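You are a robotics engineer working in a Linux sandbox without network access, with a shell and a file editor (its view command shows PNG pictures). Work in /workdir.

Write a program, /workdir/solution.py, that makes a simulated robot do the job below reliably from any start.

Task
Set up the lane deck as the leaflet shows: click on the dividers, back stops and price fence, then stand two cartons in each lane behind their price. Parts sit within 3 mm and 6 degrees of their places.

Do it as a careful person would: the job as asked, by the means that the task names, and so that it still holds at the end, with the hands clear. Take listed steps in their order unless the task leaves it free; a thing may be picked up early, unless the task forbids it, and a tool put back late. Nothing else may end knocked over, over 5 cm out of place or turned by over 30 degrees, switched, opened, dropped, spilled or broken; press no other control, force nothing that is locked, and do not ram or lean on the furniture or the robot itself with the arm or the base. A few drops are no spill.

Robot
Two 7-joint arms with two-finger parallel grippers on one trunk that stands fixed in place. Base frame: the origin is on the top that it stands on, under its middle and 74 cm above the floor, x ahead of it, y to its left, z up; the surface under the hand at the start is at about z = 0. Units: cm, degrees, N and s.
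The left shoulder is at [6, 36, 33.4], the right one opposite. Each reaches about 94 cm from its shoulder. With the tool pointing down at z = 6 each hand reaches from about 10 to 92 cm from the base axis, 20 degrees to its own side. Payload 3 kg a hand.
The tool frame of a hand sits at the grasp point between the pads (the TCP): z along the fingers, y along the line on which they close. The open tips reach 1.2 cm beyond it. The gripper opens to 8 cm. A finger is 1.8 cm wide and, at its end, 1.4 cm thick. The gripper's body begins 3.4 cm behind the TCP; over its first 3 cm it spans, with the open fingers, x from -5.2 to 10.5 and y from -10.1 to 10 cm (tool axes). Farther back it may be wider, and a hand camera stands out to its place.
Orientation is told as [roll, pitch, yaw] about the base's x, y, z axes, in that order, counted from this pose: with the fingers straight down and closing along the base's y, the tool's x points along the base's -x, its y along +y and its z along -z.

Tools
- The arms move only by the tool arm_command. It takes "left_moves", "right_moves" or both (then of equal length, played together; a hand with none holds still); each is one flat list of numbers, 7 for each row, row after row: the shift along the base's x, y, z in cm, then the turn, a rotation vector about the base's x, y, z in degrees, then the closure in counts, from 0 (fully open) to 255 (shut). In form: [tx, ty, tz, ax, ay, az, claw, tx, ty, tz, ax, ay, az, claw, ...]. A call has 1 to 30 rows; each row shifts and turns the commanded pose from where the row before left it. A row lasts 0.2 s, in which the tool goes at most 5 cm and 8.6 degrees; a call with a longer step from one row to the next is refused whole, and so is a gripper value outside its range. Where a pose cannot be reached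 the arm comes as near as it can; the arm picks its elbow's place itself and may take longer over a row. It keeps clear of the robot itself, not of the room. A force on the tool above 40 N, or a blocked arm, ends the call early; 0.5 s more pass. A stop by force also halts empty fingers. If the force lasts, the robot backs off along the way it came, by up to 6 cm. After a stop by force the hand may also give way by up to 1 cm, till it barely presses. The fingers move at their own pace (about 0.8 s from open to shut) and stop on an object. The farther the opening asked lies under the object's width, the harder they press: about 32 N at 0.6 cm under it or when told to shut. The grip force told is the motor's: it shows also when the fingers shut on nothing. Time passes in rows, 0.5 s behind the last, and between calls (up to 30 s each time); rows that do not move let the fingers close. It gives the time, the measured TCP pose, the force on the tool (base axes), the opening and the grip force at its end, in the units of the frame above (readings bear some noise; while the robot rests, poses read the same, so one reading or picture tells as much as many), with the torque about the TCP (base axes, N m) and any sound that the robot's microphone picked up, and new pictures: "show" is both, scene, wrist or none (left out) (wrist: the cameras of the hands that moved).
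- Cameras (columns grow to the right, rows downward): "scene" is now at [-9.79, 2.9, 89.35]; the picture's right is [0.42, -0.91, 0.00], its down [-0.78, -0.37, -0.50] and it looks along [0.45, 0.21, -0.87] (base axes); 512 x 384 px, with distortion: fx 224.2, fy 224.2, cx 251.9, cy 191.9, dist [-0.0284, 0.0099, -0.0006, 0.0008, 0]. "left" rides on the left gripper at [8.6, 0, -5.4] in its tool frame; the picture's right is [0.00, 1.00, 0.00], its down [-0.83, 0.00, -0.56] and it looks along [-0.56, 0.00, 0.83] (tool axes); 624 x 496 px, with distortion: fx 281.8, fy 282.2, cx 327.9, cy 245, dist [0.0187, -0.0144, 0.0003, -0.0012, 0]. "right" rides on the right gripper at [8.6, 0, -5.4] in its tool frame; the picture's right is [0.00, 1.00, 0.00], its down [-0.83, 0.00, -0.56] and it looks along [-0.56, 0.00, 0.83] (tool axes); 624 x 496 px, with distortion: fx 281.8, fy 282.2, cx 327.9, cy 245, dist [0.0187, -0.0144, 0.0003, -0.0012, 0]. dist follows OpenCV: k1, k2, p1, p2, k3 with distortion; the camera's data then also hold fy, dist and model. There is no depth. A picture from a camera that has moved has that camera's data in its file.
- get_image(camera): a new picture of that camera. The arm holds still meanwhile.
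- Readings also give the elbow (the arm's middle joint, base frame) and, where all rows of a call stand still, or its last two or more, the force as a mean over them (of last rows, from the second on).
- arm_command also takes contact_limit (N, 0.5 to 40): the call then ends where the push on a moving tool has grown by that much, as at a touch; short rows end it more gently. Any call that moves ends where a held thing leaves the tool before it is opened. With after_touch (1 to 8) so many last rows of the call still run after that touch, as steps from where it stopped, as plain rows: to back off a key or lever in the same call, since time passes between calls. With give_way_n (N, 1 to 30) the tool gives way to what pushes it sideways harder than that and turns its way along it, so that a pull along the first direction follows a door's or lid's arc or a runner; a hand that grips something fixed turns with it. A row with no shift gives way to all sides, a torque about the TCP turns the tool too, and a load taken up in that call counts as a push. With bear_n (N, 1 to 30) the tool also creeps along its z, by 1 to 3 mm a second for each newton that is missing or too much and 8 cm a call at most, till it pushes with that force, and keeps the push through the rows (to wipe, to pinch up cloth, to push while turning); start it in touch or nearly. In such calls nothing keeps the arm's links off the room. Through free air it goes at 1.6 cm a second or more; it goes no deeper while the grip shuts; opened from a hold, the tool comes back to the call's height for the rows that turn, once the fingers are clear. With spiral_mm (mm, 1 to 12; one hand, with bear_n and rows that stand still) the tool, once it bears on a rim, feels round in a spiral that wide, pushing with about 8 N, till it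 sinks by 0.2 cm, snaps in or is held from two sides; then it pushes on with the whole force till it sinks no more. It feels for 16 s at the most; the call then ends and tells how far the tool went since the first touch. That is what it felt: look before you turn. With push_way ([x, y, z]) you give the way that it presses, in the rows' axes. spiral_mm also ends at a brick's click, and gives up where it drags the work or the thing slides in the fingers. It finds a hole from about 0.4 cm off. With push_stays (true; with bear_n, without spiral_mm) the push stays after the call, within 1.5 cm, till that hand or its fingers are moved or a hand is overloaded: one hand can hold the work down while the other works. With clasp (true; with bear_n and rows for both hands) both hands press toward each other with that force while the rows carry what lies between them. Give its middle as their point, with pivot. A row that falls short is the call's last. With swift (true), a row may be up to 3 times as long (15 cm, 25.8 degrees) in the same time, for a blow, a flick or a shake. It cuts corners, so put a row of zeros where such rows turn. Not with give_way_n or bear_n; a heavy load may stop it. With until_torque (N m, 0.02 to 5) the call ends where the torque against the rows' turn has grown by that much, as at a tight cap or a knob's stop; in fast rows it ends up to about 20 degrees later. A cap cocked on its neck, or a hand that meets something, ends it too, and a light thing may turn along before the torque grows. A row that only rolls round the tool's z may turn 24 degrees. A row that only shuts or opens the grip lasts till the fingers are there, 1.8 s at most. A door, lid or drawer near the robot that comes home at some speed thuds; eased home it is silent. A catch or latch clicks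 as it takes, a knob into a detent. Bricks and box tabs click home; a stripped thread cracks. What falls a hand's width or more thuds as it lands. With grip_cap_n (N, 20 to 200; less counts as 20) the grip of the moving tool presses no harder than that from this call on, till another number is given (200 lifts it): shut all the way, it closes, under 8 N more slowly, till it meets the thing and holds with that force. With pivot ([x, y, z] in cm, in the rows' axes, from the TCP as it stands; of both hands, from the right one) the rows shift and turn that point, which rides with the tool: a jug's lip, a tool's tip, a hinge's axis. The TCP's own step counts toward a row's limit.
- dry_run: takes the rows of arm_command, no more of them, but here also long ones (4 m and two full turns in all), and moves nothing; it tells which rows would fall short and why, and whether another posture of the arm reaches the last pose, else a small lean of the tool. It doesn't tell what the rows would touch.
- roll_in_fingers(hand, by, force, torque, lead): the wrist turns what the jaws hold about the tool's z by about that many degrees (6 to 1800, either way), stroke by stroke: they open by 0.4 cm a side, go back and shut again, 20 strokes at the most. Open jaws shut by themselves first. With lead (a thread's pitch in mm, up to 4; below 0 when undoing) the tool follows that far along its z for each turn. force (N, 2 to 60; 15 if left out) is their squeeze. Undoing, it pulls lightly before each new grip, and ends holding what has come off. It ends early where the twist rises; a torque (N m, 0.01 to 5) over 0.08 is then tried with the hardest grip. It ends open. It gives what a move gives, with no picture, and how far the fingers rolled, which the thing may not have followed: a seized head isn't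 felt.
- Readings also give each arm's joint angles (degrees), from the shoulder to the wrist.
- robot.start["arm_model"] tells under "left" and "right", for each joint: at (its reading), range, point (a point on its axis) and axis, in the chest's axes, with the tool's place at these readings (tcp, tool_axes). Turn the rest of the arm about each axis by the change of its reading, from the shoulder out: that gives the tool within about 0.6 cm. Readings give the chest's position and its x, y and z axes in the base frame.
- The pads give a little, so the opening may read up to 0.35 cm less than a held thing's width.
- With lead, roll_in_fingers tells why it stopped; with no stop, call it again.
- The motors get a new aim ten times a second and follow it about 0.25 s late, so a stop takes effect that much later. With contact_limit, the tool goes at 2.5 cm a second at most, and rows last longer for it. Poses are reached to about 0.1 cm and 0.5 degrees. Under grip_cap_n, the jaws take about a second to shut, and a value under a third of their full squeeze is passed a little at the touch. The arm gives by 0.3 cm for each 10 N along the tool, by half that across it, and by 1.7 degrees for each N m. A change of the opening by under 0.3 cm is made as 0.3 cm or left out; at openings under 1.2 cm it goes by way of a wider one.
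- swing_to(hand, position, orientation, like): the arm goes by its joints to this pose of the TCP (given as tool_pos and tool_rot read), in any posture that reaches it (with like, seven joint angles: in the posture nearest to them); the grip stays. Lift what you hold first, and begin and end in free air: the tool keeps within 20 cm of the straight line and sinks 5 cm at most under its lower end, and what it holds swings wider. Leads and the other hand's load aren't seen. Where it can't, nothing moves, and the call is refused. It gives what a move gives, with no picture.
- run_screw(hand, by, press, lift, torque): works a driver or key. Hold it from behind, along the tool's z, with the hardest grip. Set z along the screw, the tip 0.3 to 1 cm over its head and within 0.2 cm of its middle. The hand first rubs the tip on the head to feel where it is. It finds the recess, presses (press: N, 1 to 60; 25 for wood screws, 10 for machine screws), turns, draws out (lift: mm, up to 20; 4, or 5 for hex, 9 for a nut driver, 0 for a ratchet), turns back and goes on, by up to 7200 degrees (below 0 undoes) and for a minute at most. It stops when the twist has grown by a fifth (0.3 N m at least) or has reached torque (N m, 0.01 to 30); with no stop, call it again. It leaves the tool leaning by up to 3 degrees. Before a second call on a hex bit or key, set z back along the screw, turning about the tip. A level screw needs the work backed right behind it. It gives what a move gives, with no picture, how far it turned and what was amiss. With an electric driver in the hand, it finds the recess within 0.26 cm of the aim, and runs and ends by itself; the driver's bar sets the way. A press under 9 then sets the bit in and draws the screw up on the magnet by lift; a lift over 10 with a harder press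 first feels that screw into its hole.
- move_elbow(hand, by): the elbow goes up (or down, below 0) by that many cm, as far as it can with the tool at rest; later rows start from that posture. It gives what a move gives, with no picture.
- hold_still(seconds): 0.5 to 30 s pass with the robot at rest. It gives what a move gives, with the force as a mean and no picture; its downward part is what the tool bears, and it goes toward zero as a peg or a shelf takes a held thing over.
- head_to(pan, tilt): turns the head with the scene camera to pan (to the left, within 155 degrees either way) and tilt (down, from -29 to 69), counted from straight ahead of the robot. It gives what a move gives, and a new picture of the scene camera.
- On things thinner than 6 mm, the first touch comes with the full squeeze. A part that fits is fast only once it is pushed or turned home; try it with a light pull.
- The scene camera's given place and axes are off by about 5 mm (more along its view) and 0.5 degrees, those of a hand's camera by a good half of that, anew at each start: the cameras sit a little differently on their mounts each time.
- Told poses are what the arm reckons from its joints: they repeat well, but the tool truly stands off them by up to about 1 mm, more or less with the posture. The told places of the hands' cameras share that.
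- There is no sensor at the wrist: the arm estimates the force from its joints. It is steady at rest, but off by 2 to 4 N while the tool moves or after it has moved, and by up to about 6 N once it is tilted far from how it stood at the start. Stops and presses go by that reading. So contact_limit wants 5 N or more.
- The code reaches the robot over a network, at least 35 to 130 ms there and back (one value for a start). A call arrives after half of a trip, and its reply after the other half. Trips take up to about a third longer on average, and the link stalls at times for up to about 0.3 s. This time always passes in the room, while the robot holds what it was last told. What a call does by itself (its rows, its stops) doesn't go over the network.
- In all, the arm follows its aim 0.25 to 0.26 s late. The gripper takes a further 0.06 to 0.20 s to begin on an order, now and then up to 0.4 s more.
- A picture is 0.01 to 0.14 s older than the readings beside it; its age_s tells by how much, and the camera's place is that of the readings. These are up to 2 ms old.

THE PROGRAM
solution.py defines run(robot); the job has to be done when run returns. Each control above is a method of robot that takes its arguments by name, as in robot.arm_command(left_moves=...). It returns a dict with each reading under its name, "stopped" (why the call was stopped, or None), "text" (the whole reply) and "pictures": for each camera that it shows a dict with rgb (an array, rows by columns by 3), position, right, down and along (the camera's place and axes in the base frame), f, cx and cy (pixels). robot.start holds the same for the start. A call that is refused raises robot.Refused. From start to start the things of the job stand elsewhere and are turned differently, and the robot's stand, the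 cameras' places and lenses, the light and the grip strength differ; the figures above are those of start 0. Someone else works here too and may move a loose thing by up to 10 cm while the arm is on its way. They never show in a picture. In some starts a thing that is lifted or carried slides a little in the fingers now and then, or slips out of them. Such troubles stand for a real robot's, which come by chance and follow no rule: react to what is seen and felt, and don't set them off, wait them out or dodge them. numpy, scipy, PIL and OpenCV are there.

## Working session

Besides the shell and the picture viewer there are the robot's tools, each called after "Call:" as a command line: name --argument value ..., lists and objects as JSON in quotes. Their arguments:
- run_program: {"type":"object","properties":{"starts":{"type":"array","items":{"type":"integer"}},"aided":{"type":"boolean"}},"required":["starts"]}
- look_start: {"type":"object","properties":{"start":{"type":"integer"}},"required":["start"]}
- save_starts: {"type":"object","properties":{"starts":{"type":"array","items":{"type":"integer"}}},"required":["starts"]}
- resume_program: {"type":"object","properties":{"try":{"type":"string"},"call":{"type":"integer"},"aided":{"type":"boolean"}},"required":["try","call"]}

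Start 0 reads:
time: 0.0
left_tool_pos: [39.1, 54.54, 31.36]
left_tool_rot: [0.0, 0.1, -0.2]
left_ft_force: [0.0, 0.0, 0.0]
left_ft_torque: [0.0, 0.0, 0.0]
left_gripper_width: 8.01
left_grip_force: 0.0
left_joint angles: [-29.9, -28.6, 0.7, 150.1, 0.3, 58.6, -29.6]
left_elbow: [-0.81, 31.99, 65.09]
right_tool_pos: [54.89, 11.07, 34.81]
right_tool_rot: [0.0, 0.0, 0.0]
right_ft_force: [0.0, 0.0, 0.0]
right_ft_torque: [0.0, 0.0, 0.0]
right_gripper_width: 8.01
right_grip_force: 0.0
right_joint angles: [39.0, 23.2, 6.1, 84.5, -2.5, 72.5, 45.3]
right_elbow: [20.99, -22.8, 59.19]
chest position: [0.02, 0.01, 33.4]
chest axes: [[1.0, 0.0004, 0.0], [-0.0004, 1.0, 0.0], [0.0, 0.0, 1.0]]
head pan, tilt: [25.1, 59.9]
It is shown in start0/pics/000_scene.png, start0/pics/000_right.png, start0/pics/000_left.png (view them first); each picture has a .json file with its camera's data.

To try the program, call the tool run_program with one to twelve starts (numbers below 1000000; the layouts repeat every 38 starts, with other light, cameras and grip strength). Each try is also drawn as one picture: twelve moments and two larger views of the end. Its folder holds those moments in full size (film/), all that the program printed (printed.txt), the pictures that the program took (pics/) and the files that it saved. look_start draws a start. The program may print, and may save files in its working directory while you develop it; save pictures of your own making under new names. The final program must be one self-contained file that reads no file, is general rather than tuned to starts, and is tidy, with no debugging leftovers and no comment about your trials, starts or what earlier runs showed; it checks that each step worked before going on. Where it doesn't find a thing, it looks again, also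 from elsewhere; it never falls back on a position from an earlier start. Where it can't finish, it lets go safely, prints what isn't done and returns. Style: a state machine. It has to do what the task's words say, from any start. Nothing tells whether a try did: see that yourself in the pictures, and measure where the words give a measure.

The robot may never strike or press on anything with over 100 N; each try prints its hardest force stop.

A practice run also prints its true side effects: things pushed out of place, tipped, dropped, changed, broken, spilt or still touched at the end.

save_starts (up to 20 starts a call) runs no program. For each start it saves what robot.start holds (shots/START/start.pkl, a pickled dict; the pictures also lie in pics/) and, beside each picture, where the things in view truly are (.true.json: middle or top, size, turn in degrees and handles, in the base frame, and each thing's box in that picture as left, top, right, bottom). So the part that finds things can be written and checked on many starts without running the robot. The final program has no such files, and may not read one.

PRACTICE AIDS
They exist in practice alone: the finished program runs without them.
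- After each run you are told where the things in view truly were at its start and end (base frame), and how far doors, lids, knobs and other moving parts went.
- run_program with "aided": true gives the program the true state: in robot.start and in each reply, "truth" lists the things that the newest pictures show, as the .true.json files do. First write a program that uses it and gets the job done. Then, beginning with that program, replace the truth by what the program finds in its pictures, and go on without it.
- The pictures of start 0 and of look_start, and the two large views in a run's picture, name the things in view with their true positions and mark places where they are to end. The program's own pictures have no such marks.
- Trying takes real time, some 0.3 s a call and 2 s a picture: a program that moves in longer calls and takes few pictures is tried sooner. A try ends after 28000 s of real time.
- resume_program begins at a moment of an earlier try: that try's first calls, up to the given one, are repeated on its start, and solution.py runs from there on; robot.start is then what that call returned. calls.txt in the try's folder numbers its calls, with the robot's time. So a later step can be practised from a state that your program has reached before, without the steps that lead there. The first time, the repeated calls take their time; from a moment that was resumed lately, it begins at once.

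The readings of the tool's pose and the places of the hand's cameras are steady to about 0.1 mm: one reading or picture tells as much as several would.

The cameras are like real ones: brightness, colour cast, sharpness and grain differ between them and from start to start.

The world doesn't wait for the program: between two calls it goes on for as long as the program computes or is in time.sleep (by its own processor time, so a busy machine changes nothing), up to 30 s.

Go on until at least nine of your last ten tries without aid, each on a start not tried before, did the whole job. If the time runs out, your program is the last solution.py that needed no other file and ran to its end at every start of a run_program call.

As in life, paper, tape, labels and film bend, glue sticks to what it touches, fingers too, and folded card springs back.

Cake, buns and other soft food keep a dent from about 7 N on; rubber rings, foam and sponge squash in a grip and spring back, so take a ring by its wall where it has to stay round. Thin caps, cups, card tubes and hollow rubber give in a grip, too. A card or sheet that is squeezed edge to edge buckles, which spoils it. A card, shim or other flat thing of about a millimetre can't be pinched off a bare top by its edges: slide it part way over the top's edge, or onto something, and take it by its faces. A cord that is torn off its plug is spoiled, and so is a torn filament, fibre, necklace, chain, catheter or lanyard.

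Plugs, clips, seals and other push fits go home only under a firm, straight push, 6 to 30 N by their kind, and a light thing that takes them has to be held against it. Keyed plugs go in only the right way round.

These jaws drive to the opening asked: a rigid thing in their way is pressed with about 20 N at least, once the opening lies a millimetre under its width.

```bash
cd /workdir; ls -laR . | head -50; cat start0/pics/*.json; nproc; free -g; python3 -c "import cv2, scipy, numpy; print(cv2.__version__, scipy.__version__, numpy.__version__)"
```

```text
.:
total 16
drwxr-xr-x  4 agent agent 4096 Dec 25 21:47 .
drwxr-xr-x 22 root  root  4096 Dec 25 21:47 ..
drwxr-xr-x  2 agent agent 4096 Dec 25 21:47 pics
drwxr-xr-x  3 agent agent 4096 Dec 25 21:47 start0

./pics:
total 8
drwxr-xr-x 2 agent agent 4096 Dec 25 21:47 .
drwxr-xr-x 4 agent agent 4096 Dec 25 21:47 ..

./start0:
total 12
drwxr-xr-x 3 agent agent 4096 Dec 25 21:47 .
drwxr-xr-x 4 agent agent 4096 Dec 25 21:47 ..
drwxr-xr-x 2 agent agent 4096 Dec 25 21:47 pics

./start0/pics:
total 1148
drwxr-xr-x 2 agent agent   4096 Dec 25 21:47 .
drwxr-xr-x 3 agent agent   4096 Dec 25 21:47 ..
-rw-r--r-- 1 agent agent    271 Jan  1  1970 000_left.json
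-rw-r--r-- 1 agent agent 454362 Jan  1  1970 000_left.png
-rw-r--r-- 1 agent agent    272 Jan  1  1970 000_right.json
-rw-r--r-- 1 agent agent 410776 Jan  1  1970 000_right.png
-rw-r--r-- 1 agent agent    271 Jan  1  1970 000_scene.json
-rw-r--r-- 1 agent agent 285996 Jan  1  1970 000_scene.png
{"position": [30.45, 54.55, 36.73], "right": [0.0013, 1.0, -0.0001], "down": [0.8279, -0.001, 0.5608], "along": [0.5608, -0.0009, -0.828], "f": 281.8, "cx": 327.9, "cy": 245.0, "fy": 282.2, "dist": [0.0187, -0.0144, 0.0003, -0.0012, 0], "model": "radial", "age_s": 0.098}{"position": [46.16, 11.01, 40.24], "right": [-0.0021, 1.0, -0.0007], "down": [0.8264, 0.0021, 0.5632], "along": [0.5632, 0.0006, -0.8264], "f": 281.8, "cx": 327.9, "cy": 245.0, "fy": 282.2, "dist": [0.0187, -0.0144, 0.0003, -0.0012, 0], "model": "radial", "age_s": 0.086}{"position": [-9.79, 2.9, 89.35], "right": [0.4241, -0.9056, 0.0], "down": [-0.7838, -0.367, -0.5009], "along": [0.4536, 0.2124, -0.8655], "f": 224.2, "cx": 251.9, "cy": 191.9, "fy": 224.2, "dist": [-0.0284, 0.0099, -0.0006, 0.0008, 0], "model": "radial", "age_s": 0.084}2
               total        used        free      shared  buff/cache   available
Mem:               3           0           3           0           0           3
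Swap:              0           0           0
4.12.0 1.16.1 2.3.5
```

View /workdir/start0/pics/000_scene.png

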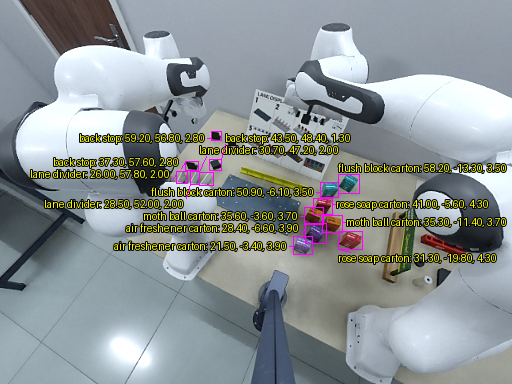

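View /workdir/start0/pics/000_right.png

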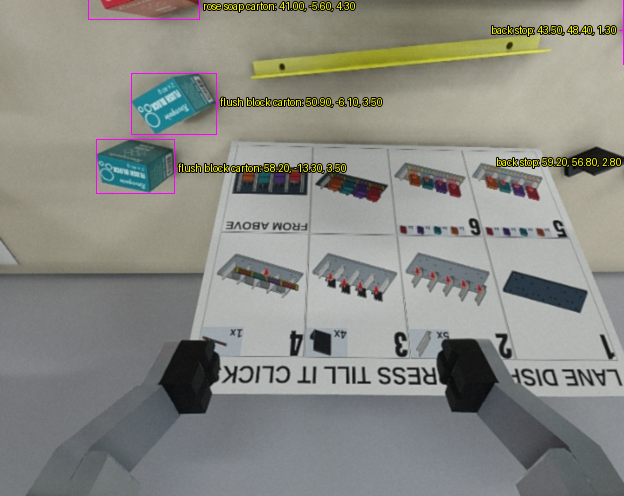

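View /workdir/start0/pics/000_left.png

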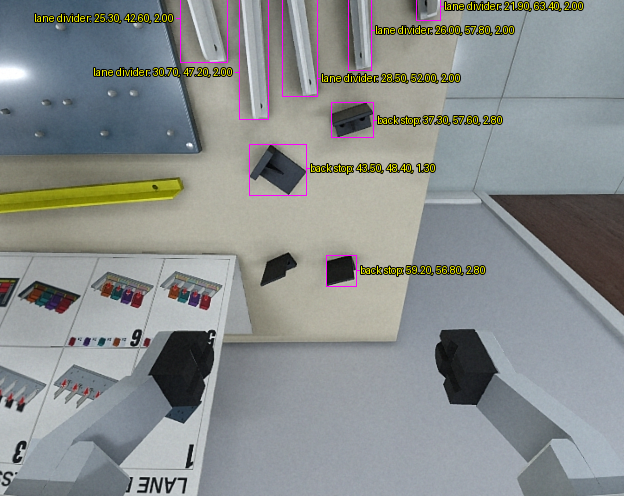

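Call:
save_starts --starts '[0,1,2,3,4,5,6,7,8,9,10,11,12,13,14,15,16,17,18,19]'

```text
shots/0: start.pkl, pics/000_scene.true.json, pics/000_right.true.json, pics/000_left.true.json
shots/1: start.pkl, pics/000_scene.true.json, pics/000_right.true.json, pics/000_left.true.json
shots/2: start.pkl, pics/000_scene.true.json, pics/000_right.true.json, pics/000_left.true.json
shots/3: start.pkl, pics/000_scene.true.json, pics/000_right.true.json, pics/000_left.true.json
shots/4: start.pkl, pics/000_scene.true.json, pics/000_right.true.json, pics/000_left.true.json
shots/5: start.pkl, pics/000_scene.true.json, pics/000_right.true.json, pics/000_left.true.json
shots/6: start.pkl, pics/000_scene.true.json, pics/000_right.true.json, pics/000_left.true.json
shots/7: start.pkl, pics/000_scene.true.json, pics/000_right.true.json, pics/000_left.true.json
shots/8: start.pkl, pics/000_scene.true.json, pics/000_right.true.json, pics/000_left.true.json
shots/9: start.pkl, pics/000_scene.true.json, pics/000_right.true.json, pics/000_left.true.json
shots/10: start.pkl, pics/000_scene.true.json, pics/000_right.true.json, pics/000_left.true.json
shots/11: start.pkl, pics/000_scene.true.json, pics/000_right.true.json, pics/000_left.true.json
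shots/12: start.pkl, pics/000_scene.true.json, pics/000_right.true.json, pics/000_left.true.json
shots/13: start.pkl, pics/000_scene.true.json, pics/000_right.true.json, pics/000_left.true.json
shots/14: start.pkl, pics/000_scene.true.json, pics/000_right.true.json, pics/000_left.true.json
shots/15: start.pkl, pics/000_scene.true.json, pics/000_right.true.json, pics/000_left.true.json
shots/16: start.pkl, pics/000_scene.true.json, pics/000_right.true.json, pics/000_left.true.json
shots/17: start.pkl, pics/000_scene.true.json, pics/000_right.true.json, pics/000_left.true.json
shots/18: start.pkl, pics/000_scene.true.json, pics/000_right.true.json, pics/000_left.true.json
shots/19: start.pkl, pics/000_scene.true.json, pics/000_right.true.json, pics/000_left.true.json
```

Call:
look_start --start 1

```text
time: 0.0
left_tool_pos: [59.15, 35.09, 28.41]
left_tool_rot: [0.0, 0.0, 0.0]
left_ft_force: [0.0, 0.0, 0.0]
left_ft_torque: [0.0, 0.0, 0.0]
left_gripper_width: 7.99
left_grip_force: 0.0
left_joint angles: [1.7, 0.3, -0.7, 125.6, 0.0, 54.1, 1.0]
left_elbow: [14.41, 35.8, 65.0]
right_tool_pos: [52.73, -7.15, 30.73]
right_tool_rot: [0.0, 0.0, 0.0]
right_ft_force: [0.0, 0.0, 0.0]
right_ft_torque: [0.0, 0.0, 0.0]
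right_gripper_width: 7.99
right_grip_force: 0.1
right_joint angles: [29.1, 1.7, 2.6, 120.3, -0.1, 58.1, 31.8]
right_elbow: [13.79, -31.21, 64.81]
chest position: [0.01, 0.01, 33.41]
chest axes: [[1.0, 0.0, 0.0], [0.0, 1.0, 0.0], [0.0, 0.0, 1.0]]
head pan, tilt: [10.9, 63.6]
pictures: runs/002_start1/pics/000_scene.png, runs/002_start1/pics/000_right.png, runs/002_start1/pics/000_left.png
```

```bash
cd /workdir; ls -R shots/0 runs; cat shots/0/pics/000_scene.true.json; echo; cat shots/0/pics/000_left.true.json; echo;  cat shots/0/pics/000_right.true.json; python3 -c "
import pickle
s=pickle.load(open('shots/0/start.pkl','rb'))
for k,v in s.items():
    if k=='pictures':
        for c,p in v.items(): print(c,{a:(b if a!='rgb' else b.shape) for a,b in p.items()})
    else: print(k,':',v)
"
```

```text
runs:
002_start1

runs/002_start1:
pics

runs/002_start1/pics:
000_left.json
000_left.png
000_right.json
000_right.png
000_scene.json
000_scene.png

shots/0:
pics
start.pkl

shots/0/pics:
000_left.json
000_left.png
000_left.true.json
000_right.json
000_right.png
000_right.true.json
000_scene.json
000_scene.png
000_scene.true.json
{"time_s": 0.0, "things": [{"name": "rose soap carton", "centre": [41.0, -5.6, 4.3], "size": [5.5, 2.8, 8.5], "yaw": -78.0, "tilt": 0, "foot_top_z": [0.0, 8.5], "box": [313, 198, 332, 214]}, {"name": "rose soap carton", "centre": [31.3, -19.8, 4.3], "size": [5.5, 2.8, 8.5], "yaw": -89.0, "tilt": 0, "foot_top_z": [0.0, 8.5], "box": [338, 231, 362, 249]}, {"name": "air freshener carton", "centre": [28.4, -6.6, 3.9], "size": [5.5, 3.2, 7.8], "yaw": -98.0, "tilt": 0, "foot_top_z": [0.0, 7.8], "box": [305, 223, 326, 243]}, {"name": "air freshener carton", "centre": [21.5, -3.4, 3.9], "size": [5.5, 3.2, 7.8], "yaw": -84.0, "tilt": 0, "foot_top_z": [0.0,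 7.8], "box": [293, 236, 312, 254]}, {"name": "flush block carton", "centre": [50.9, -6.1, 3.5], "size": [5.5, 3.6, 7.0], "yaw": -66.0, "tilt": 0, "foot_top_z": [0.0, 7.0], "box": [320, 182, 338, 197]}, {"name": "flush block carton", "centre": [58.2, -13.3, 3.5], "size": [5.5, 3.6, 7.0], "yaw": -104.0, "tilt": 0, "foot_top_z": [0.0, 7.0], "box": [338, 174, 359, 193]}, {"name": "moth ball carton", "centre": [35.6, -3.6, 3.7], "size": [5.5, 3.0, 7.4], "yaw": -92.0, "tilt": 0, "foot_top_z": [0.0, 7.4], "box": [304, 207, 323, 224]}, {"name": "moth ball carton", "centre": [35.3, -11.4, 3.7], "size": [5.5, 3.0, 7.4], "yaw": -81.0, "tilt": 0, "foot_top_z": [0.0, 7.4], "box": [322, 215, 342, 232]}, {"name": "lane divider", "centre": [21.9, 63.4, 2.0], "size": [1.6, 12.4, 4.0], "yaw": -77.0, "tilt": 0, "foot_top_z": [0.0, 4.0]}, {"name": "lane divider", "centre": [26.0, 57.8, 2.0], "size": [1.6, 12.4, 4.0], "yaw": -81.0, "tilt": 0, "foot_top_z": [0.0, 4.0], "box": [176, 171, 187, 183]}, {"name": "lane divider", "centre": [28.5, 52.0, 2.0], "size": [1.6, 12.4, 4.0], "yaw": -83.0, "tilt": 0, "foot_top_z": [0.0, 4.0], "box": [190, 171, 199, 184]}, {"name": "lane divider", "centre": [30.7, 47.2, 2.0], "size": [1.6, 12.4, 4.0], "yaw": -93.0, "tilt": 0, "foot_top_z": [0.0, 4.0], "box": [199, 172, 213, 185]}, {"name": "lane divider", "centre": [25.3, 42.6, 2.0], "size": [1.6, 12.4, 4.0], "yaw": -85.0, "tilt": 0, "foot_top_z": [0.0, 4.0]}, {"name": "back stop", "centre": [37.3, 57.6, 2.8], "size": [4.2, 2.6, 5.6], "yaw": -73.0, "tilt": 0, "foot_top_z": [0.0, 5.6], "box": [185, 161, 198, 170]}, {"name": "back stop", "centre": [43.5, 48.4, 1.3], "size": [4.2, 2.6, 5.6], "yaw": 141.0, "tilt": 90, "foot_top_z": [0.0, 2.6], "box": [209, 159, 221, 170]}, {"name": "back stop", "centre": [59.2,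 56.8, 2.8], "size": [4.2, 2.6, 5.6], "yaw": -73.0, "tilt": 0, "foot_top_z": [0.0, 5.6], "box": [211, 131, 221, 140]}]}
{"time_s": 0.0, "things": [{"name": "rose soap carton", "centre": [41.0, -5.6, 4.3], "size": [5.5, 2.8, 8.5], "yaw": -78.0, "tilt": 0, "foot_top_z": [0.0, 8.5]}, {"name": "rose soap carton", "centre": [31.3, -19.8, 4.3], "size": [5.5, 2.8, 8.5], "yaw": -89.0, "tilt": 0, "foot_top_z": [0.0, 8.5]}, {"name": "air freshener carton", "centre": [28.4, -6.6, 3.9], "size": [5.5, 3.2, 7.8], "yaw": -98.0, "tilt": 0, "foot_top_z": [0.0, 7.8]}, {"name": "air freshener carton", "centre": [21.5, -3.4, 3.9], "size": [5.5, 3.2, 7.8], "yaw": -84.0, "tilt": 0, "foot_top_z": [0.0, 7.8]}, {"name": "flush block carton", "centre": [50.9, -6.1, 3.5], "size": [5.5, 3.6, 7.0], "yaw": -66.0, "tilt": 0, "foot_top_z": [0.0, 7.0]}, {"name": "flush block carton", "centre": [58.2, -13.3, 3.5], "size": [5.5, 3.6, 7.0], "yaw": -104.0, "tilt": 0, "foot_top_z": [0.0, 7.0]}, {"name": "moth ball carton", "centre": [35.6, -3.6, 3.7], "size": [5.5, 3.0, 7.4], "yaw": -92.0, "tilt": 0, "foot_top_z": [0.0, 7.4]}, {"name": "moth ball carton", "centre": [35.3, -11.4, 3.7], "size": [5.5, 3.0, 7.4], "yaw": -81.0, "tilt": 0, "foot_top_z": [0.0, 7.4]}, {"name": "lane divider", "centre": [21.9, 63.4, 2.0], "size": [1.6, 12.4, 4.0], "yaw": -77.0, "tilt": 0, "foot_top_z": [0.0, 4.0], "box": [416, -25, 440, 20]}, {"name": "lane divider", "centre": [26.0, 57.8, 2.0], "size": [1.6, 12.4, 4.0], "yaw": -81.0, "tilt": 0, "foot_top_z": [0.0, 4.0], "box": [348, -26, 371, 70]}, {"name": "lane divider", "centre": [28.5, 52.0, 2.0], "size": [1.6, 12.4, 4.0], "yaw": -83.0, "tilt": 0, "foot_top_z": [0.0, 4.0], "box": [282, -26, 317, 96]}, {"name": "lane divider", "centre": [30.7, 47.2, 2.0], "size": [1.6, 12.4, 4.0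], "yaw": -93.0, "tilt": 0, "foot_top_z": [0.0, 4.0], "box": [239, -26, 268, 119]}, {"name": "lane divider", "centre": [25.3, 42.6, 2.0], "size": [1.6, 12.4, 4.0], "yaw": -85.0, "tilt": 0, "foot_top_z": [0.0, 4.0], "box": [180, -26, 227, 62]}, {"name": "back stop", "centre": [37.3, 57.6, 2.8], "size": [4.2, 2.6, 5.6], "yaw": -73.0, "tilt": 0, "foot_top_z": [0.0, 5.6], "box": [331, 102, 373, 137]}, {"name": "back stop", "centre": [43.5, 48.4, 1.3], "size": [4.2, 2.6, 5.6], "yaw": 141.0, "tilt": 90, "foot_top_z": [0.0, 2.6], "box": [249, 144, 306, 195]}, {"name": "back stop", "centre": [59.2, 56.8, 2.8], "size": [4.2, 2.6, 5.6], "yaw": -73.0, "tilt": 0, "foot_top_z": [0.0, 5.6], "box": [326, 255, 356, 286]}]}
{"time_s": 0.0, "things": [{"name": "rose soap carton", "centre": [41.0, -5.6, 4.3], "size": [5.5, 2.8, 8.5], "yaw": -78.0, "tilt": 0, "foot_top_z": [0.0, 8.5], "box": [88, -25, 199, 19]}, {"name": "rose soap carton", "centre": [31.3, -19.8, 4.3], "size": [5.5, 2.8, 8.5], "yaw": -89.0, "tilt": 0, "foot_top_z": [0.0, 8.5]}, {"name": "air freshener carton", "centre": [28.4, -6.6, 3.9], "size": [5.5, 3.2, 7.8], "yaw": -98.0, "tilt": 0, "foot_top_z": [0.0, 7.8]}, {"name": "air freshener carton", "centre": [21.5, -3.4, 3.9], "size": [5.5, 3.2, 7.8], "yaw": -84.0, "tilt": 0, "foot_top_z": [0.0, 7.8]}, {"name": "flush block carton", "centre": [50.9, -6.1, 3.5], "size": [5.5, 3.6, 7.0], "yaw": -66.0, "tilt": 0, "foot_top_z": [0.0, 7.0], "box": [131, 73, 216, 134]}, {"name": "flush block carton", "centre": [58.2, -13.3, 3.5], "size": [5.5, 3.6, 7.0], "yaw": -104.0, "tilt": 0, "foot_top_z": [0.0, 7.0], "box": [96, 139, 174, 193]}, {"name": "moth ball carton", "centre": [35.6, -3.6, 3.7], "size": [5.5, 3.0, 7.4], "yaw": -92.0, "tilt": 0, "foot_top_z": [0.0, 7.4]}, {"name": "moth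 ball carton", "centre": [35.3, -11.4, 3.7], "size": [5.5, 3.0, 7.4], "yaw": -81.0, "tilt": 0, "foot_top_z": [0.0, 7.4]}, {"name": "lane divider", "centre": [21.9, 63.4, 2.0], "size": [1.6, 12.4, 4.0], "yaw": -77.0, "tilt": 0, "foot_top_z": [0.0, 4.0]}, {"name": "lane divider", "centre": [26.0, 57.8, 2.0], "size": [1.6, 12.4, 4.0], "yaw": -81.0, "tilt": 0, "foot_top_z": [0.0, 4.0]}, {"name": "lane divider", "centre": [28.5, 52.0, 2.0], "size": [1.6, 12.4, 4.0], "yaw": -83.0, "tilt": 0, "foot_top_z": [0.0, 4.0]}, {"name": "lane divider", "centre": [30.7, 47.2, 2.0], "size": [1.6, 12.4, 4.0], "yaw": -93.0, "tilt": 0, "foot_top_z": [0.0, 4.0]}, {"name": "lane divider", "centre": [25.3, 42.6, 2.0], "size": [1.6, 12.4, 4.0], "yaw": -85.0, "tilt": 0, "foot_top_z": [0.0, 4.0]}, {"name": "back stop", "centre": [37.3, 57.6, 2.8], "size": [4.2, 2.6, 5.6], "yaw": -73.0, "tilt": 0, "foot_top_z": [0.0, 5.6]}, {"name": "back stop", "centre": [43.5, 48.4, 1.3], "size": [4.2, 2.6, 5.6], "yaw": 141.0, "tilt": 90, "foot_top_z": [0.0, 2.6], "box": [623, -3, 659, 64]}, {"name": "back stop", "centre": [59.2, 56.8, 2.8], "size": [4.2, 2.6, 5.6], "yaw": -73.0, "tilt": 0, "foot_top_z": [0.0, 5.6], "box": [626, 151, 663, 179]}]}stopped : None
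text : time: 0.0
left_tool_pos: [39.1, 54.54, 31.36]
left_tool_rot: [0.0, 0.1, -0.2]
left_ft_force: [0.0, 0.0, 0.0]
left_ft_torque: [0.0, 0.0, 0.0]
left_gripper_width: 8.01
left_grip_force: 0.0
left_joint angles: [-29.9, -28.6, 0.7, 150.1, 0.3, 58.6, -29.6]
left_elbow: [-0.81, 31.99, 65.09]
right_tool_pos: [54.89, 11.07, 34.81]
right_tool_rot: [0.0, 0.0, 0.0]
right_ft_force: [0.0, 0.0, 0.0]
right_ft_torque: [0.0, 0.0, 0.0]
right_gripper_width: 8.01
right_grip_force: 0.0
right_joint angles: [39.0, 23.2, 6.1, 84.5, -2.5, 72.5, 45.3]
right_elbow: [20.99, -22.8, 59.19]
chest position: [0.02, 0.01, 33.4]
chest axes: [[1.0, 0.0004, 0.0], [-0.0004, 1.0, 0.0], [0.0, 0.0, 1.0]]
head pan, tilt: [25.1, 59.9]
time : 0.0
left_tool_pos : [39.1, 54.54, 31.36]
left_tool_rot : [0.0, 0.1, -0.2]
left_ft_force : [0.0, 0.0, 0.0]
left_ft_torque : [0.0, 0.0, 0.0]
left_gripper_width : 8.01
left_grip_force : 0.0
left_joint angles : [-29.9, -28.6, 0.7, 150.1, 0.3, 58.6, -29.6]
left_elbow : [-0.81, 31.99, 65.09]
right_tool_pos : [54.89, 11.07, 34.81]
right_tool_rot : [0.0, 0.0, 0.0]
right_ft_force : [0.0, 0.0, 0.0]
right_ft_torque : [0.0, 0.0, 0.0]
right_gripper_width : 8.01
right_grip_force : 0.0
right_joint angles : [39.0, 23.2, 6.1, 84.5, -2.5, 72.5, 45.3]
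right_elbow : [20.99, -22.8, 59.19]
chest position : [0.02, 0.01, 33.4]
chest axes : [[1.0, 0.0004, 0.0], [-0.0004, 1.0, 0.0], [0.0, 0.0, 1.0]]
head pan, tilt : [25.1, 59.9]
scene {'position': array([-9.79,  2.9 , 89.35]), 'right': array([ 0.4241, -0.9056,  0.    ]), 'down': array([-0.7838, -0.367 , -0.5009]), 'along': array([ 0.4536,  0.2124, -0.8655]), 'f': 224.2, 'cx': 251.9, 'cy': 191.9, 'fy': 224.2, 'dist': array([-0.0284,  0.0099, -0.0006,  0.0008,  0.    ]), 'model': 'radial', 'age_s': 0.084, 'rgb': (384, 512, 3)}
right {'position': array([46.16, 11.01, 40.24]), 'right': array([-2.1e-03,  1.0e+00, -7.0e-04]), 'down': array([0.8264, 0.0021, 0.5632]), 'along': array([ 5.632e-01,  6.000e-04, -8.264e-01]), 'f': 281.8, 'cx': 327.9, 'cy': 245.0, 'fy': 282.2, 'dist': array([ 0.0187, -0.0144,  0.0003, -0.0012,  0.    ]), 'model': 'radial', 'age_s': 0.086, 'rgb': (496, 624, 3)}
left {'position': array([30.45, 54.55, 36.73]), 'right': array([ 1.3e-03,  1.0e+00, -1.0e-04]), 'down': array([ 0.8279, -0.001 ,  0.5608]), 'along': array([ 0.5608, -0.0009, -0.828 ]), 'f': 281.8, 'cx': 327.9, 'cy': 245.0, 'fy': 282.2, 'dist': array([ 0.0187, -0.0144,  0.0003, -0.0012,  0.    ]), 'model': 'radial', 'age_s': 0.098, 'rgb': (496, 624, 3)}
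arm_model : {'left': {'at': [-29.85, -28.57, 0.66, 150.07, 0.28, 58.63, -29.61], 'range': [[-164.0, 164.0], [-99.0, 99.0], [-164.0, 164.0], [6.0, 174.0], [-164.0, 164.0], [-33.0, 179.0], [-209.0, 119.0]], 'point': [[6.0, 36.0, 0.0], [6.0, 36.0, 0.0], [-7.11, 28.48, 27.75], [-0.78, 32.0, 31.7], [31.51, 50.18, 18.67], [31.51, 50.18, 18.67], [39.15, 54.5, 7.96]], 'axis': [[0.0, 0.0, -1.0], [-0.4977, 0.8673, 0.0], [0.4148, 0.2381, -0.8782], [-0.4889, 0.8723, 0.0055], [-0.7424, -0.4194, 0.5224], [-0.4911, 0.8711, 0.0014], [0.0025, -0.0002, 1.0]], 'slides': [False, False, False, False, False, False, False], 'tcp': [39.12, 54.5, -2.04], 'tool_axes': [[-1.0, 0.0035, 0.0025], [0.0035, 1.0, 0.0002], [-0.0025, 0.0002, -1.0]]}, 'right': {'at': [38.99, 23.15, 6.09, 84.53, -2.52, 72.46, 45.35], 'range': [[-164.0, 164.0], [-99.0, 99.0], [-164.0, 164.0], [6.0, 174.0], [-164.0, 164.0], [-33.0, 179.0], [-209.0, 119.0]], 'point': [[6.0, -36.0, 0.0], [6.0, -36.0, 0.0], [15.66, -28.18, 29.06], [20.97, -22.76, 25.83], [48.71, 4.8, 22.12], [48.71, 4.8, 22.12], [54.89, 11.06, 11.42]], 'axis': [[0.0, 0.0, 1.0], [-0.6291, 0.7773, 0.0], [0.3056, 0.2474, 0.9195], [-0.7014, 0.7116, 0.0417], [0.6702, 0.6782, -0.3014], [-0.7113, 0.7029, -0.0002], [0.0, -0.0002, -1.0]], 'slides': [False, False, False, False, False, False, False], 'tcp': [54.89, 11.05, 1.42], 'tool_axes': [[-1.0, 0.0001, 0.0], [0.0001, 1.0, -0.0002], [0.0, -0.0002, -1.0]]}}
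```

View /workdir/runs/002_start1/pics/000_scene.png

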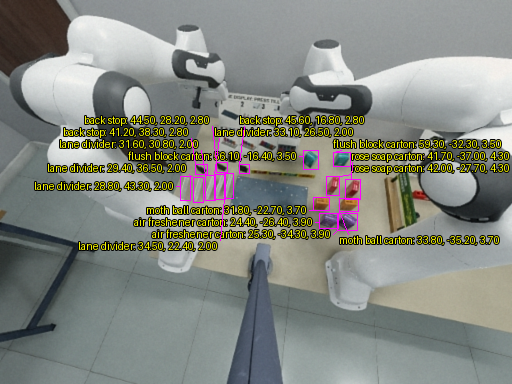

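```bash
cd /workdir; mkdir -p tmp; cat > tmp/mont.py <<'E'
import cv2,numpy as np,sys
def mont(files,out,cols,scale=1,crop=None):
    ims=[]
    for f in files:
        im=cv2.imread(f)
        if crop: im=im[crop[1]:crop[3],crop[0]:crop[2]]
        im=cv2.resize(im,None,fx=scale,fy=scale,interpolation=cv2.INTER_CUBIC if scale>1 else cv2.INTER_AREA)
        cv2.putText(im,f[-34:],(3,12),0,0.4,(0,0,255),1)
        ims.append(im)
    h=max(i.shape[0] for i in ims);w=max(i.shape[1] for i in ims)
    ims=[cv2.copyMakeBorder(i,0,h-i.shape[0],0,w-i.shape[1],0) for i in ims]
    while len(ims)%cols: ims.append(np.zeros_like(ims[0]))
    cv2.imwrite(out,np.vstack([np.hstack(ims[i:i+cols]) for i in range(0,len(ims),cols)]))
if __name__=='__main__':
    mont(sys.argv[4:],sys.argv[1],int(sys.argv[2]),float(sys.argv[3]))
E
python3 -c "
import sys; sys.path.insert(0,'tmp')
from mont import mont
mont([f'shots/{i}/pics/000_scene.png' for i in range(12)],'tmp/m.png',3,1.7,(100,60,450,300))
mont([f'shots/{i}/pics/000_{c}.png' for i in range(1,4) for c in ('left','right')],'tmp/m2.png',2,1)
"
python3 - <<'E'
import json
for i in range(20):
    t=json.load(open(f'/workdir/shots/{i}/pics/000_scene.true.json'))['things']
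    print(i,len(t),[(x['name'][:6],x['centre'],x['yaw'],x['tilt']) for x in t if x['tilt'] or x['name'] not in('lane divider',) and 'carton' not in x['name']])
E
```

```text
0 16 [('back s', [37.3, 57.6, 2.8], -73.0, 0), ('back s', [43.5, 48.4, 1.3], 141.0, 90), ('back s', [59.2, 56.8, 2.8], -73.0, 0)]
1 16 [('back s', [41.2, 38.3, 2.8], -114.0, 0), ('back s', [45.6, 16.8, 2.8], -97.0, 0), ('back s', [44.5, 28.2, 2.8], -108.0, 0)]
2 16 [('back s', [55.9, 20.9, 2.8], -114.0, 0), ('back s', [45.2, 22.0, 2.8], -90.0, 0), ('back s', [48.1, 31.9, 2.8], -72.0, 0)]
3 16 [('back s', [42.6, 31.5, 2.8], -109.0, 0), ('back s', [44.1, 18.6, 2.8], -106.0, 0), ('back s', [55.3, 22.1, 2.8], -69.0, 0)]
4 16 [('back s', [55.1, 23.9, 2.8], -84.0, 0), ('back s', [44.3, 24.3, 2.8], -128.0, 0), ('back s', [58.9, 30.0, 2.8], -76.0, 0)]
5 16 [('back s', [42.2, 60.6, 2.8], -97.0, 0), ('back s', [45.6, 45.6, 2.8], -97.0, 0), ('back s', [47.8, 58.6, 2.8], -123.0, 0)]
6 16 [('back s', [33.3, 50.2, 2.8], -112.0, 0), ('back s', [44.1, 32.5, 2.8], -100.0, 0), ('back s', [59.2, 34.0, 2.8], -108.0, 0), ('back s', [38.9, 47.2, 2.8], -119.0, 0), ('price ', [45.9, 12.3, 1.7], -93.0, 0)]
7 16 [('back s', [41.4, 34.1, 2.8], -64.0, 0), ('back s', [40.0, 20.2, 2.8], -86.0, 0), ('back s', [57.2, 33.2, 2.8], -86.0, 0)]
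8 16 [('back s', [42.8, 69.7, 2.8], -70.0, 0), ('back s', [56.0, 46.6, 2.8], -81.0, 0), ('back s', [53.3, 70.5, 2.8], -91.0, 0)]
9 16 [('back s', [40.4, 64.4, 2.8], -93.0, 0), ('back s', [42.1, 56.8, 2.8], -107.0, 0), ('back s', [62.5, 59.9, 2.8], -68.0, 0)]
10 16 [('back s', [44.3, 43.3, 2.8], -110.0, 0), ('back s', [44.7, 36.1, 2.8], -114.0, 0), ('back s', [57.9, 38.0, 2.8], -70.0, 0)]
11 16 [('back s', [35.9, 62.9, 2.8], -93.0, 0), ('back s', [39.1, 45.0, 2.8], -100.0, 0), ('back s', [59.5, 45.1, 2.8], -96.0, 0)]
12 16 [('back s', [39.0, 62.4, 2.8], -101.0, 0), ('back s', [43.4, 50.9, 2.8], -81.0, 0), ('back s', [48.2, 61.0, 2.8], -79.0, 0)]
13 16 [('back s', [41.3, 61.9, 2.8], -112.0, 0), ('back s', [44.3, 46.7, 2.8], -115.0, 0), ('back s', [49.8, 55.1, 2.8], -79.0, 0)]
14 16 [('back s', [55.9, 26.7, 2.8], -103.0, 0), ('back s', [44.2, 25.9, 2.8], -91.0, 0), ('back s', [62.5, 29.3, 2.8], -115.0, 0)]
15 16 [('back s', [44.6, 41.2, 2.8], -62.0, 0), ('back s', [42.7, 32.7, 2.8], -63.0, 0), ('back s', [56.8, 34.9, 2.8], -121.0, 0)]
16 16 [('back s', [42.5, 57.4, 2.8], -104.0, 0), ('back s', [42.2, 47.4, 2.8], -93.0, 0), ('back s', [58.6, 47.8, 2.8], -83.0, 0)]
17 16 [('back s', [42.1, 35.6, 2.8], -102.0, 0), ('back s', [42.9, 24.2, 2.8], -71.0, 0), ('back s', [55.0, 32.6, 2.8], -82.0, 0)]
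18 16 [('back s', [38.4, 55.9, 2.8], -74.0, 0), ('back s', [38.1, 42.8, 2.8], -83.0, 0), ('back s', [49.1, 53.2, 2.8], -101.0, 0)]
19 16 [('back s', [43.0, 50.8, 2.8], -96.0, 0), ('back s', [45.0, 28.1, 2.8], -104.0, 0), ('back s', [62.7, 42.8, 2.8], -87.0, 0)]
```

View /workdir/tmp/m.png

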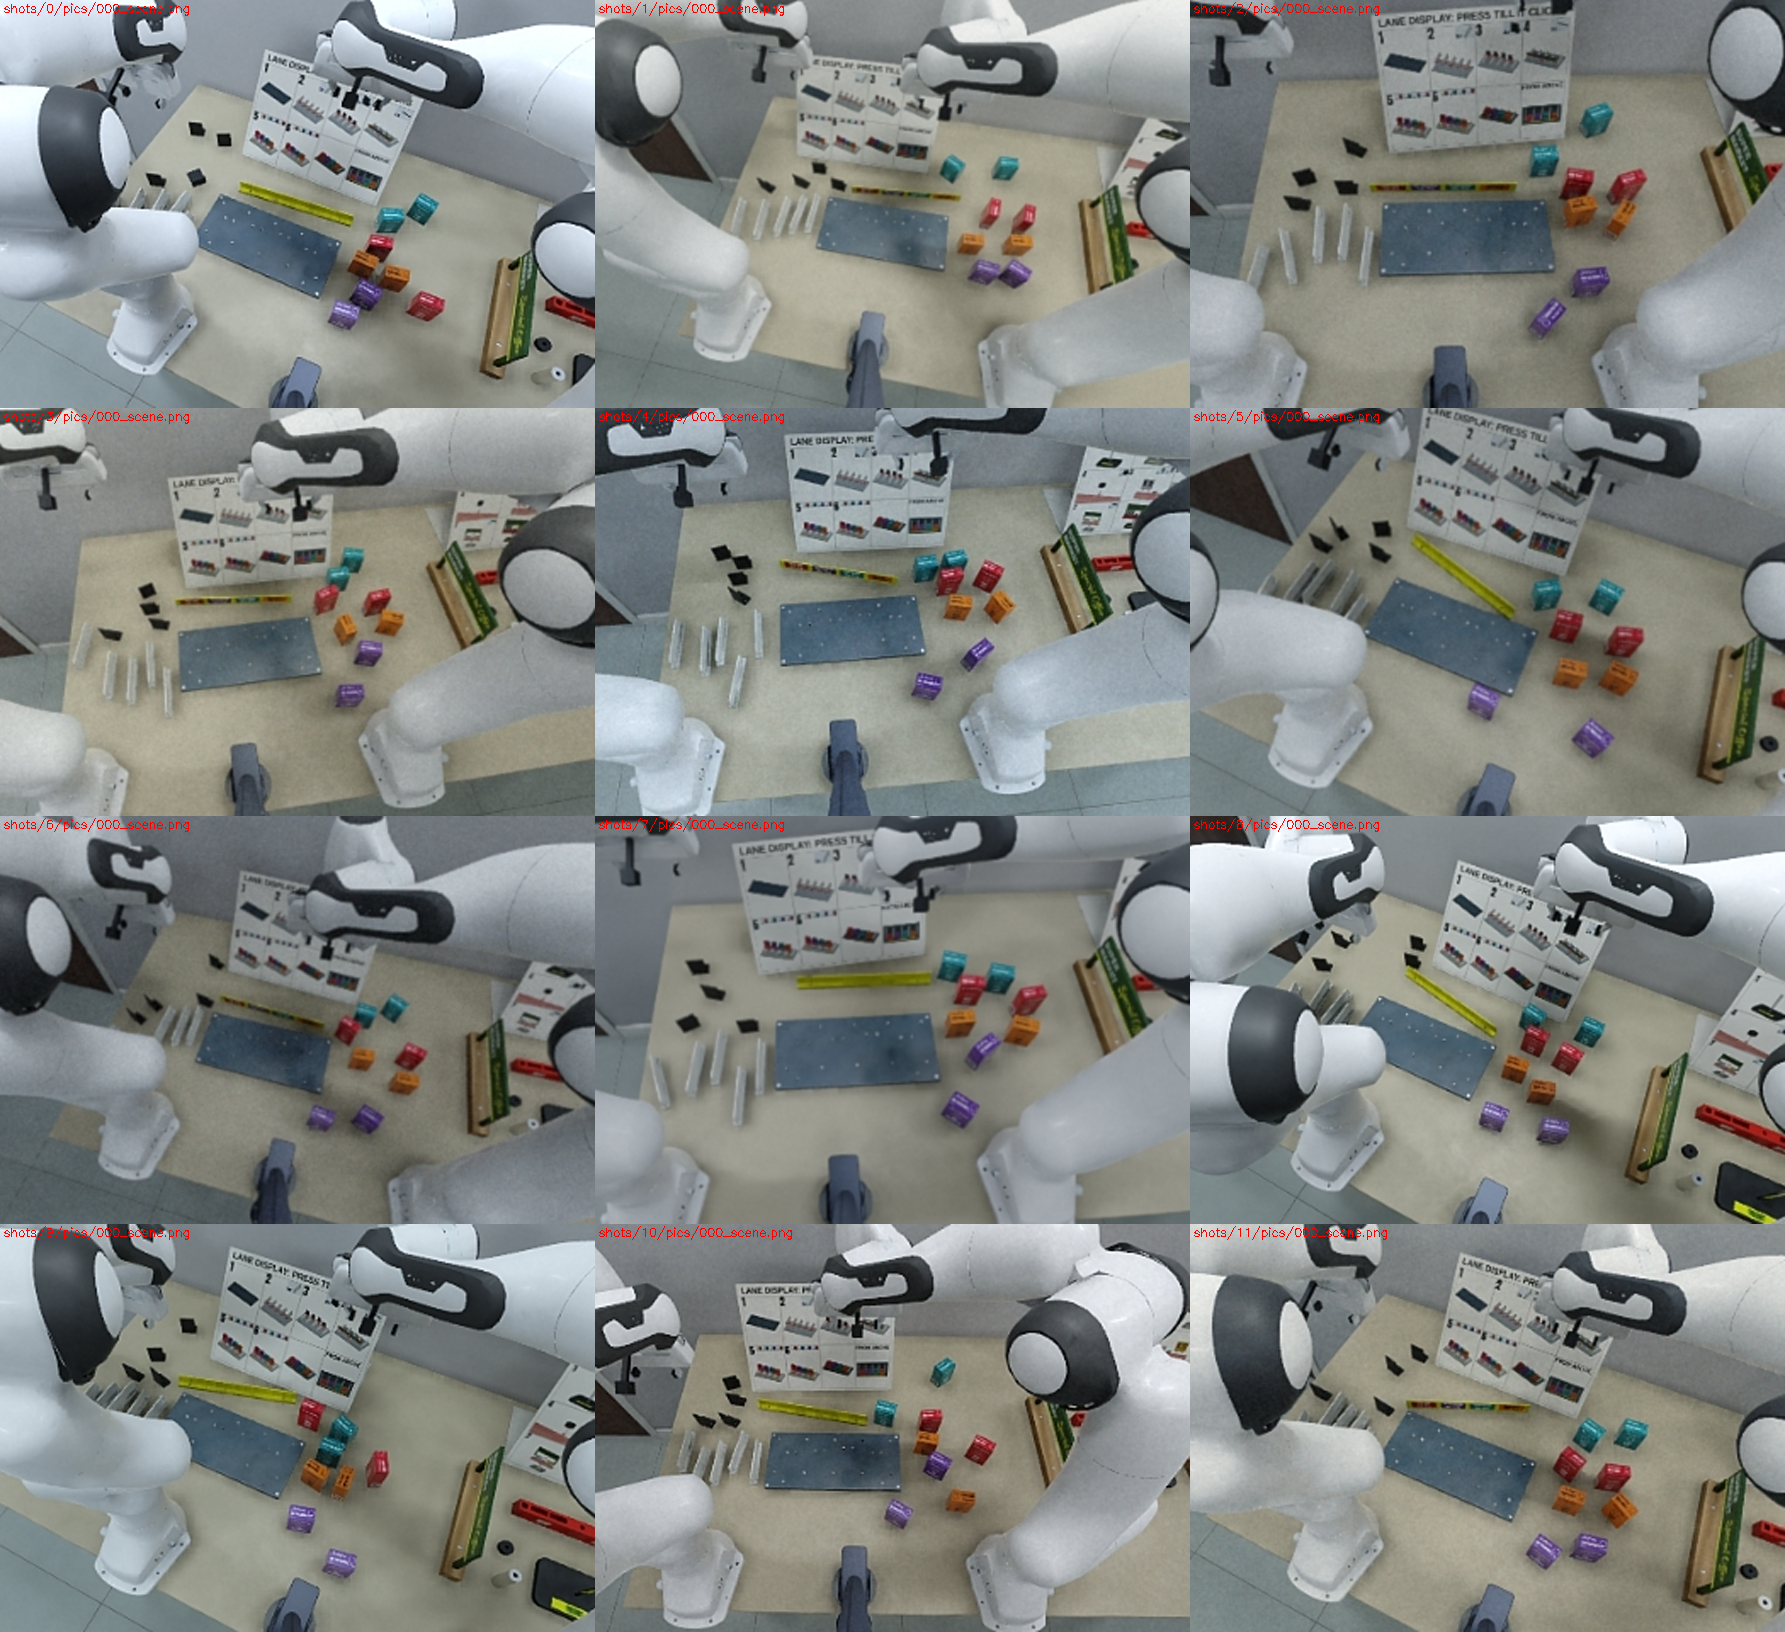

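View /workdir/tmp/m2.png

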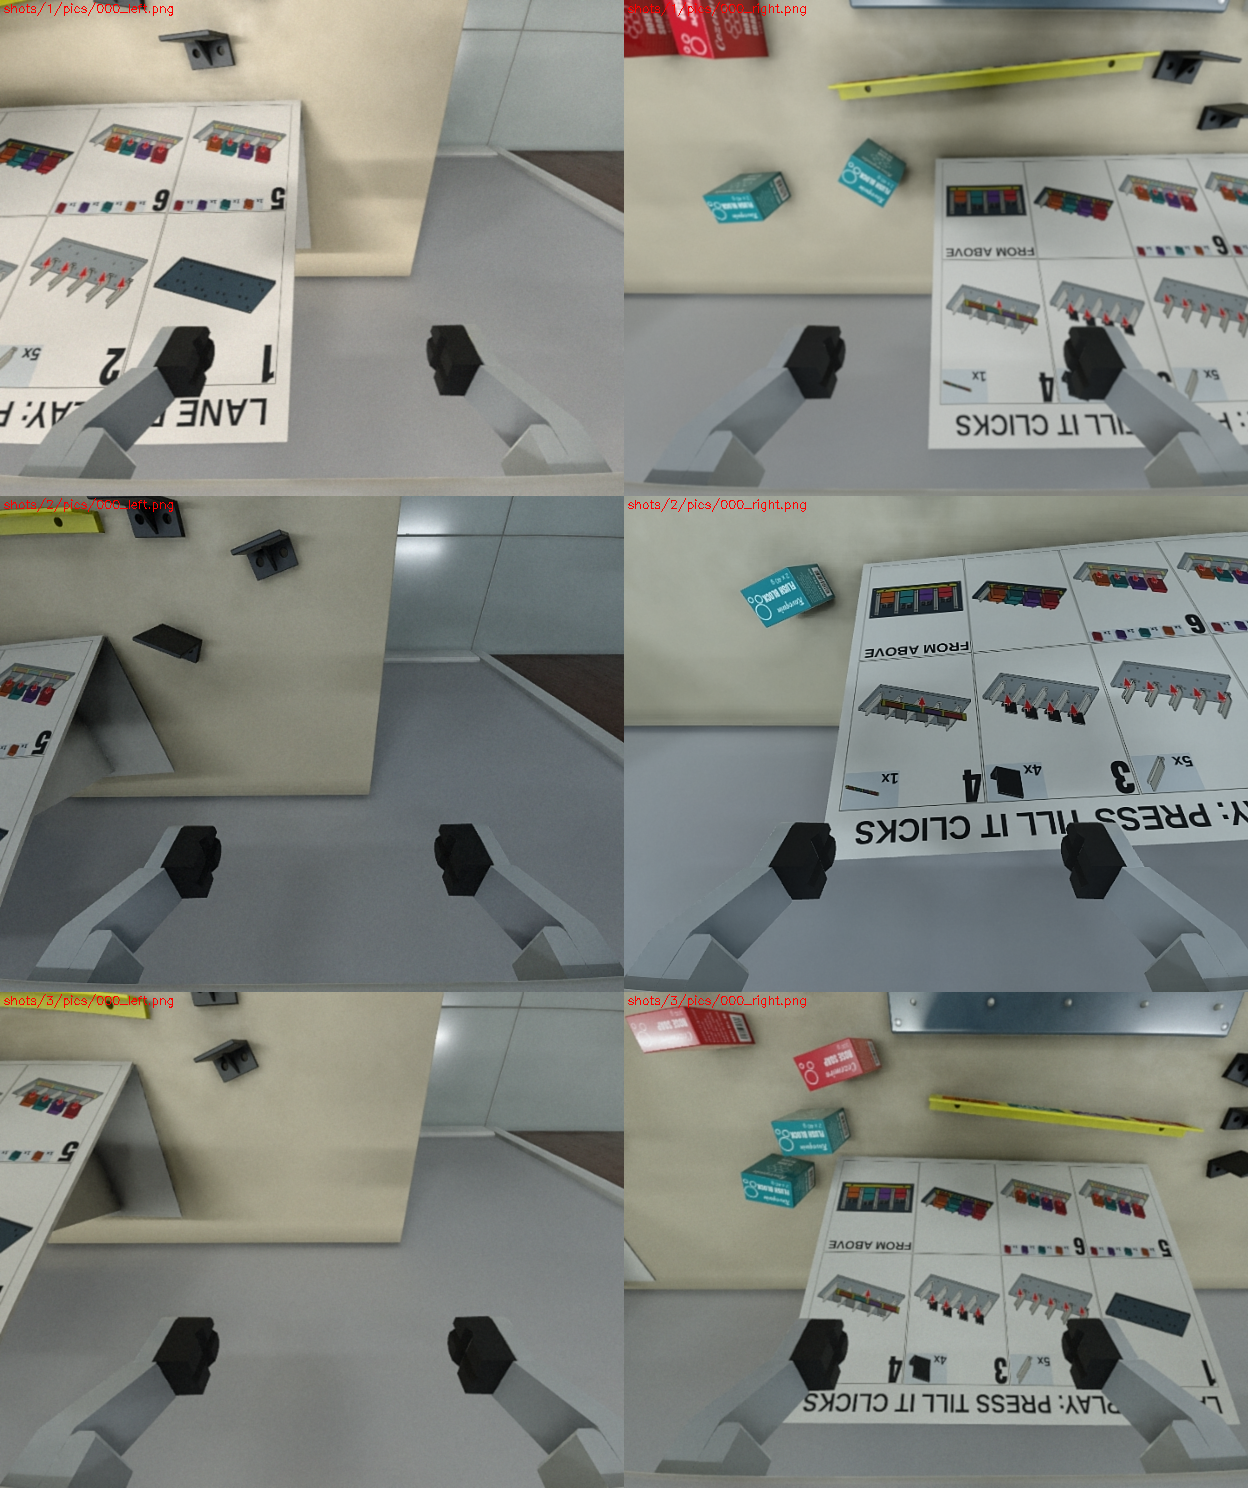

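Call:
save_starts --starts '[20,21,22,23,24,25,26,27,28,29,30,31,32,33,34,35,36,37,38,39]'

```text
shots/20: start.pkl, pics/000_scene.true.json, pics/000_right.true.json, pics/000_left.true.json
shots/21: start.pkl, pics/000_scene.true.json, pics/000_right.true.json, pics/000_left.true.json
shots/22: start.pkl, pics/000_scene.true.json, pics/000_right.true.json, pics/000_left.true.json
shots/23: start.pkl, pics/000_scene.true.json, pics/000_right.true.json, pics/000_left.true.json
shots/24: start.pkl, pics/000_scene.true.json, pics/000_right.true.json, pics/000_left.true.json
shots/25: start.pkl, pics/000_scene.true.json, pics/000_right.true.json, pics/000_left.true.json
shots/26: start.pkl, pics/000_scene.true.json, pics/000_right.true.json, pics/000_left.true.json
shots/27: start.pkl, pics/000_scene.true.json, pics/000_right.true.json, pics/000_left.true.json
shots/28: start.pkl, pics/000_scene.true.json, pics/000_right.true.json, pics/000_left.true.json
shots/29: start.pkl, pics/000_scene.true.json, pics/000_right.true.json, pics/000_left.true.json
shots/30: start.pkl, pics/000_scene.true.json, pics/000_right.true.json, pics/000_left.true.json
shots/31: start.pkl, pics/000_scene.true.json, pics/000_right.true.json, pics/000_left.true.json
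shots/32: start.pkl, pics/000_scene.true.json, pics/000_right.true.json, pics/000_left.true.json
shots/33: start.pkl, pics/000_scene.true.json, pics/000_right.true.json, pics/000_left.true.json
shots/34: start.pkl, pics/000_scene.true.json, pics/000_right.true.json, pics/000_left.true.json
shots/35: start.pkl, pics/000_scene.true.json, pics/000_right.true.json, pics/000_left.true.json
shots/36: start.pkl, pics/000_scene.true.json, pics/000_right.true.json, pics/000_left.true.json
shots/37: start.pkl, pics/000_scene.true.json, pics/000_right.true.json, pics/000_left.true.json
shots/38: start.pkl, pics/000_scene.true.json, pics/000_right.true.json, pics/000_left.true.json
shots/39: start.pkl, pics/000_scene.true.json, pics/000_right.true.json, pics/000_left.true.json
```

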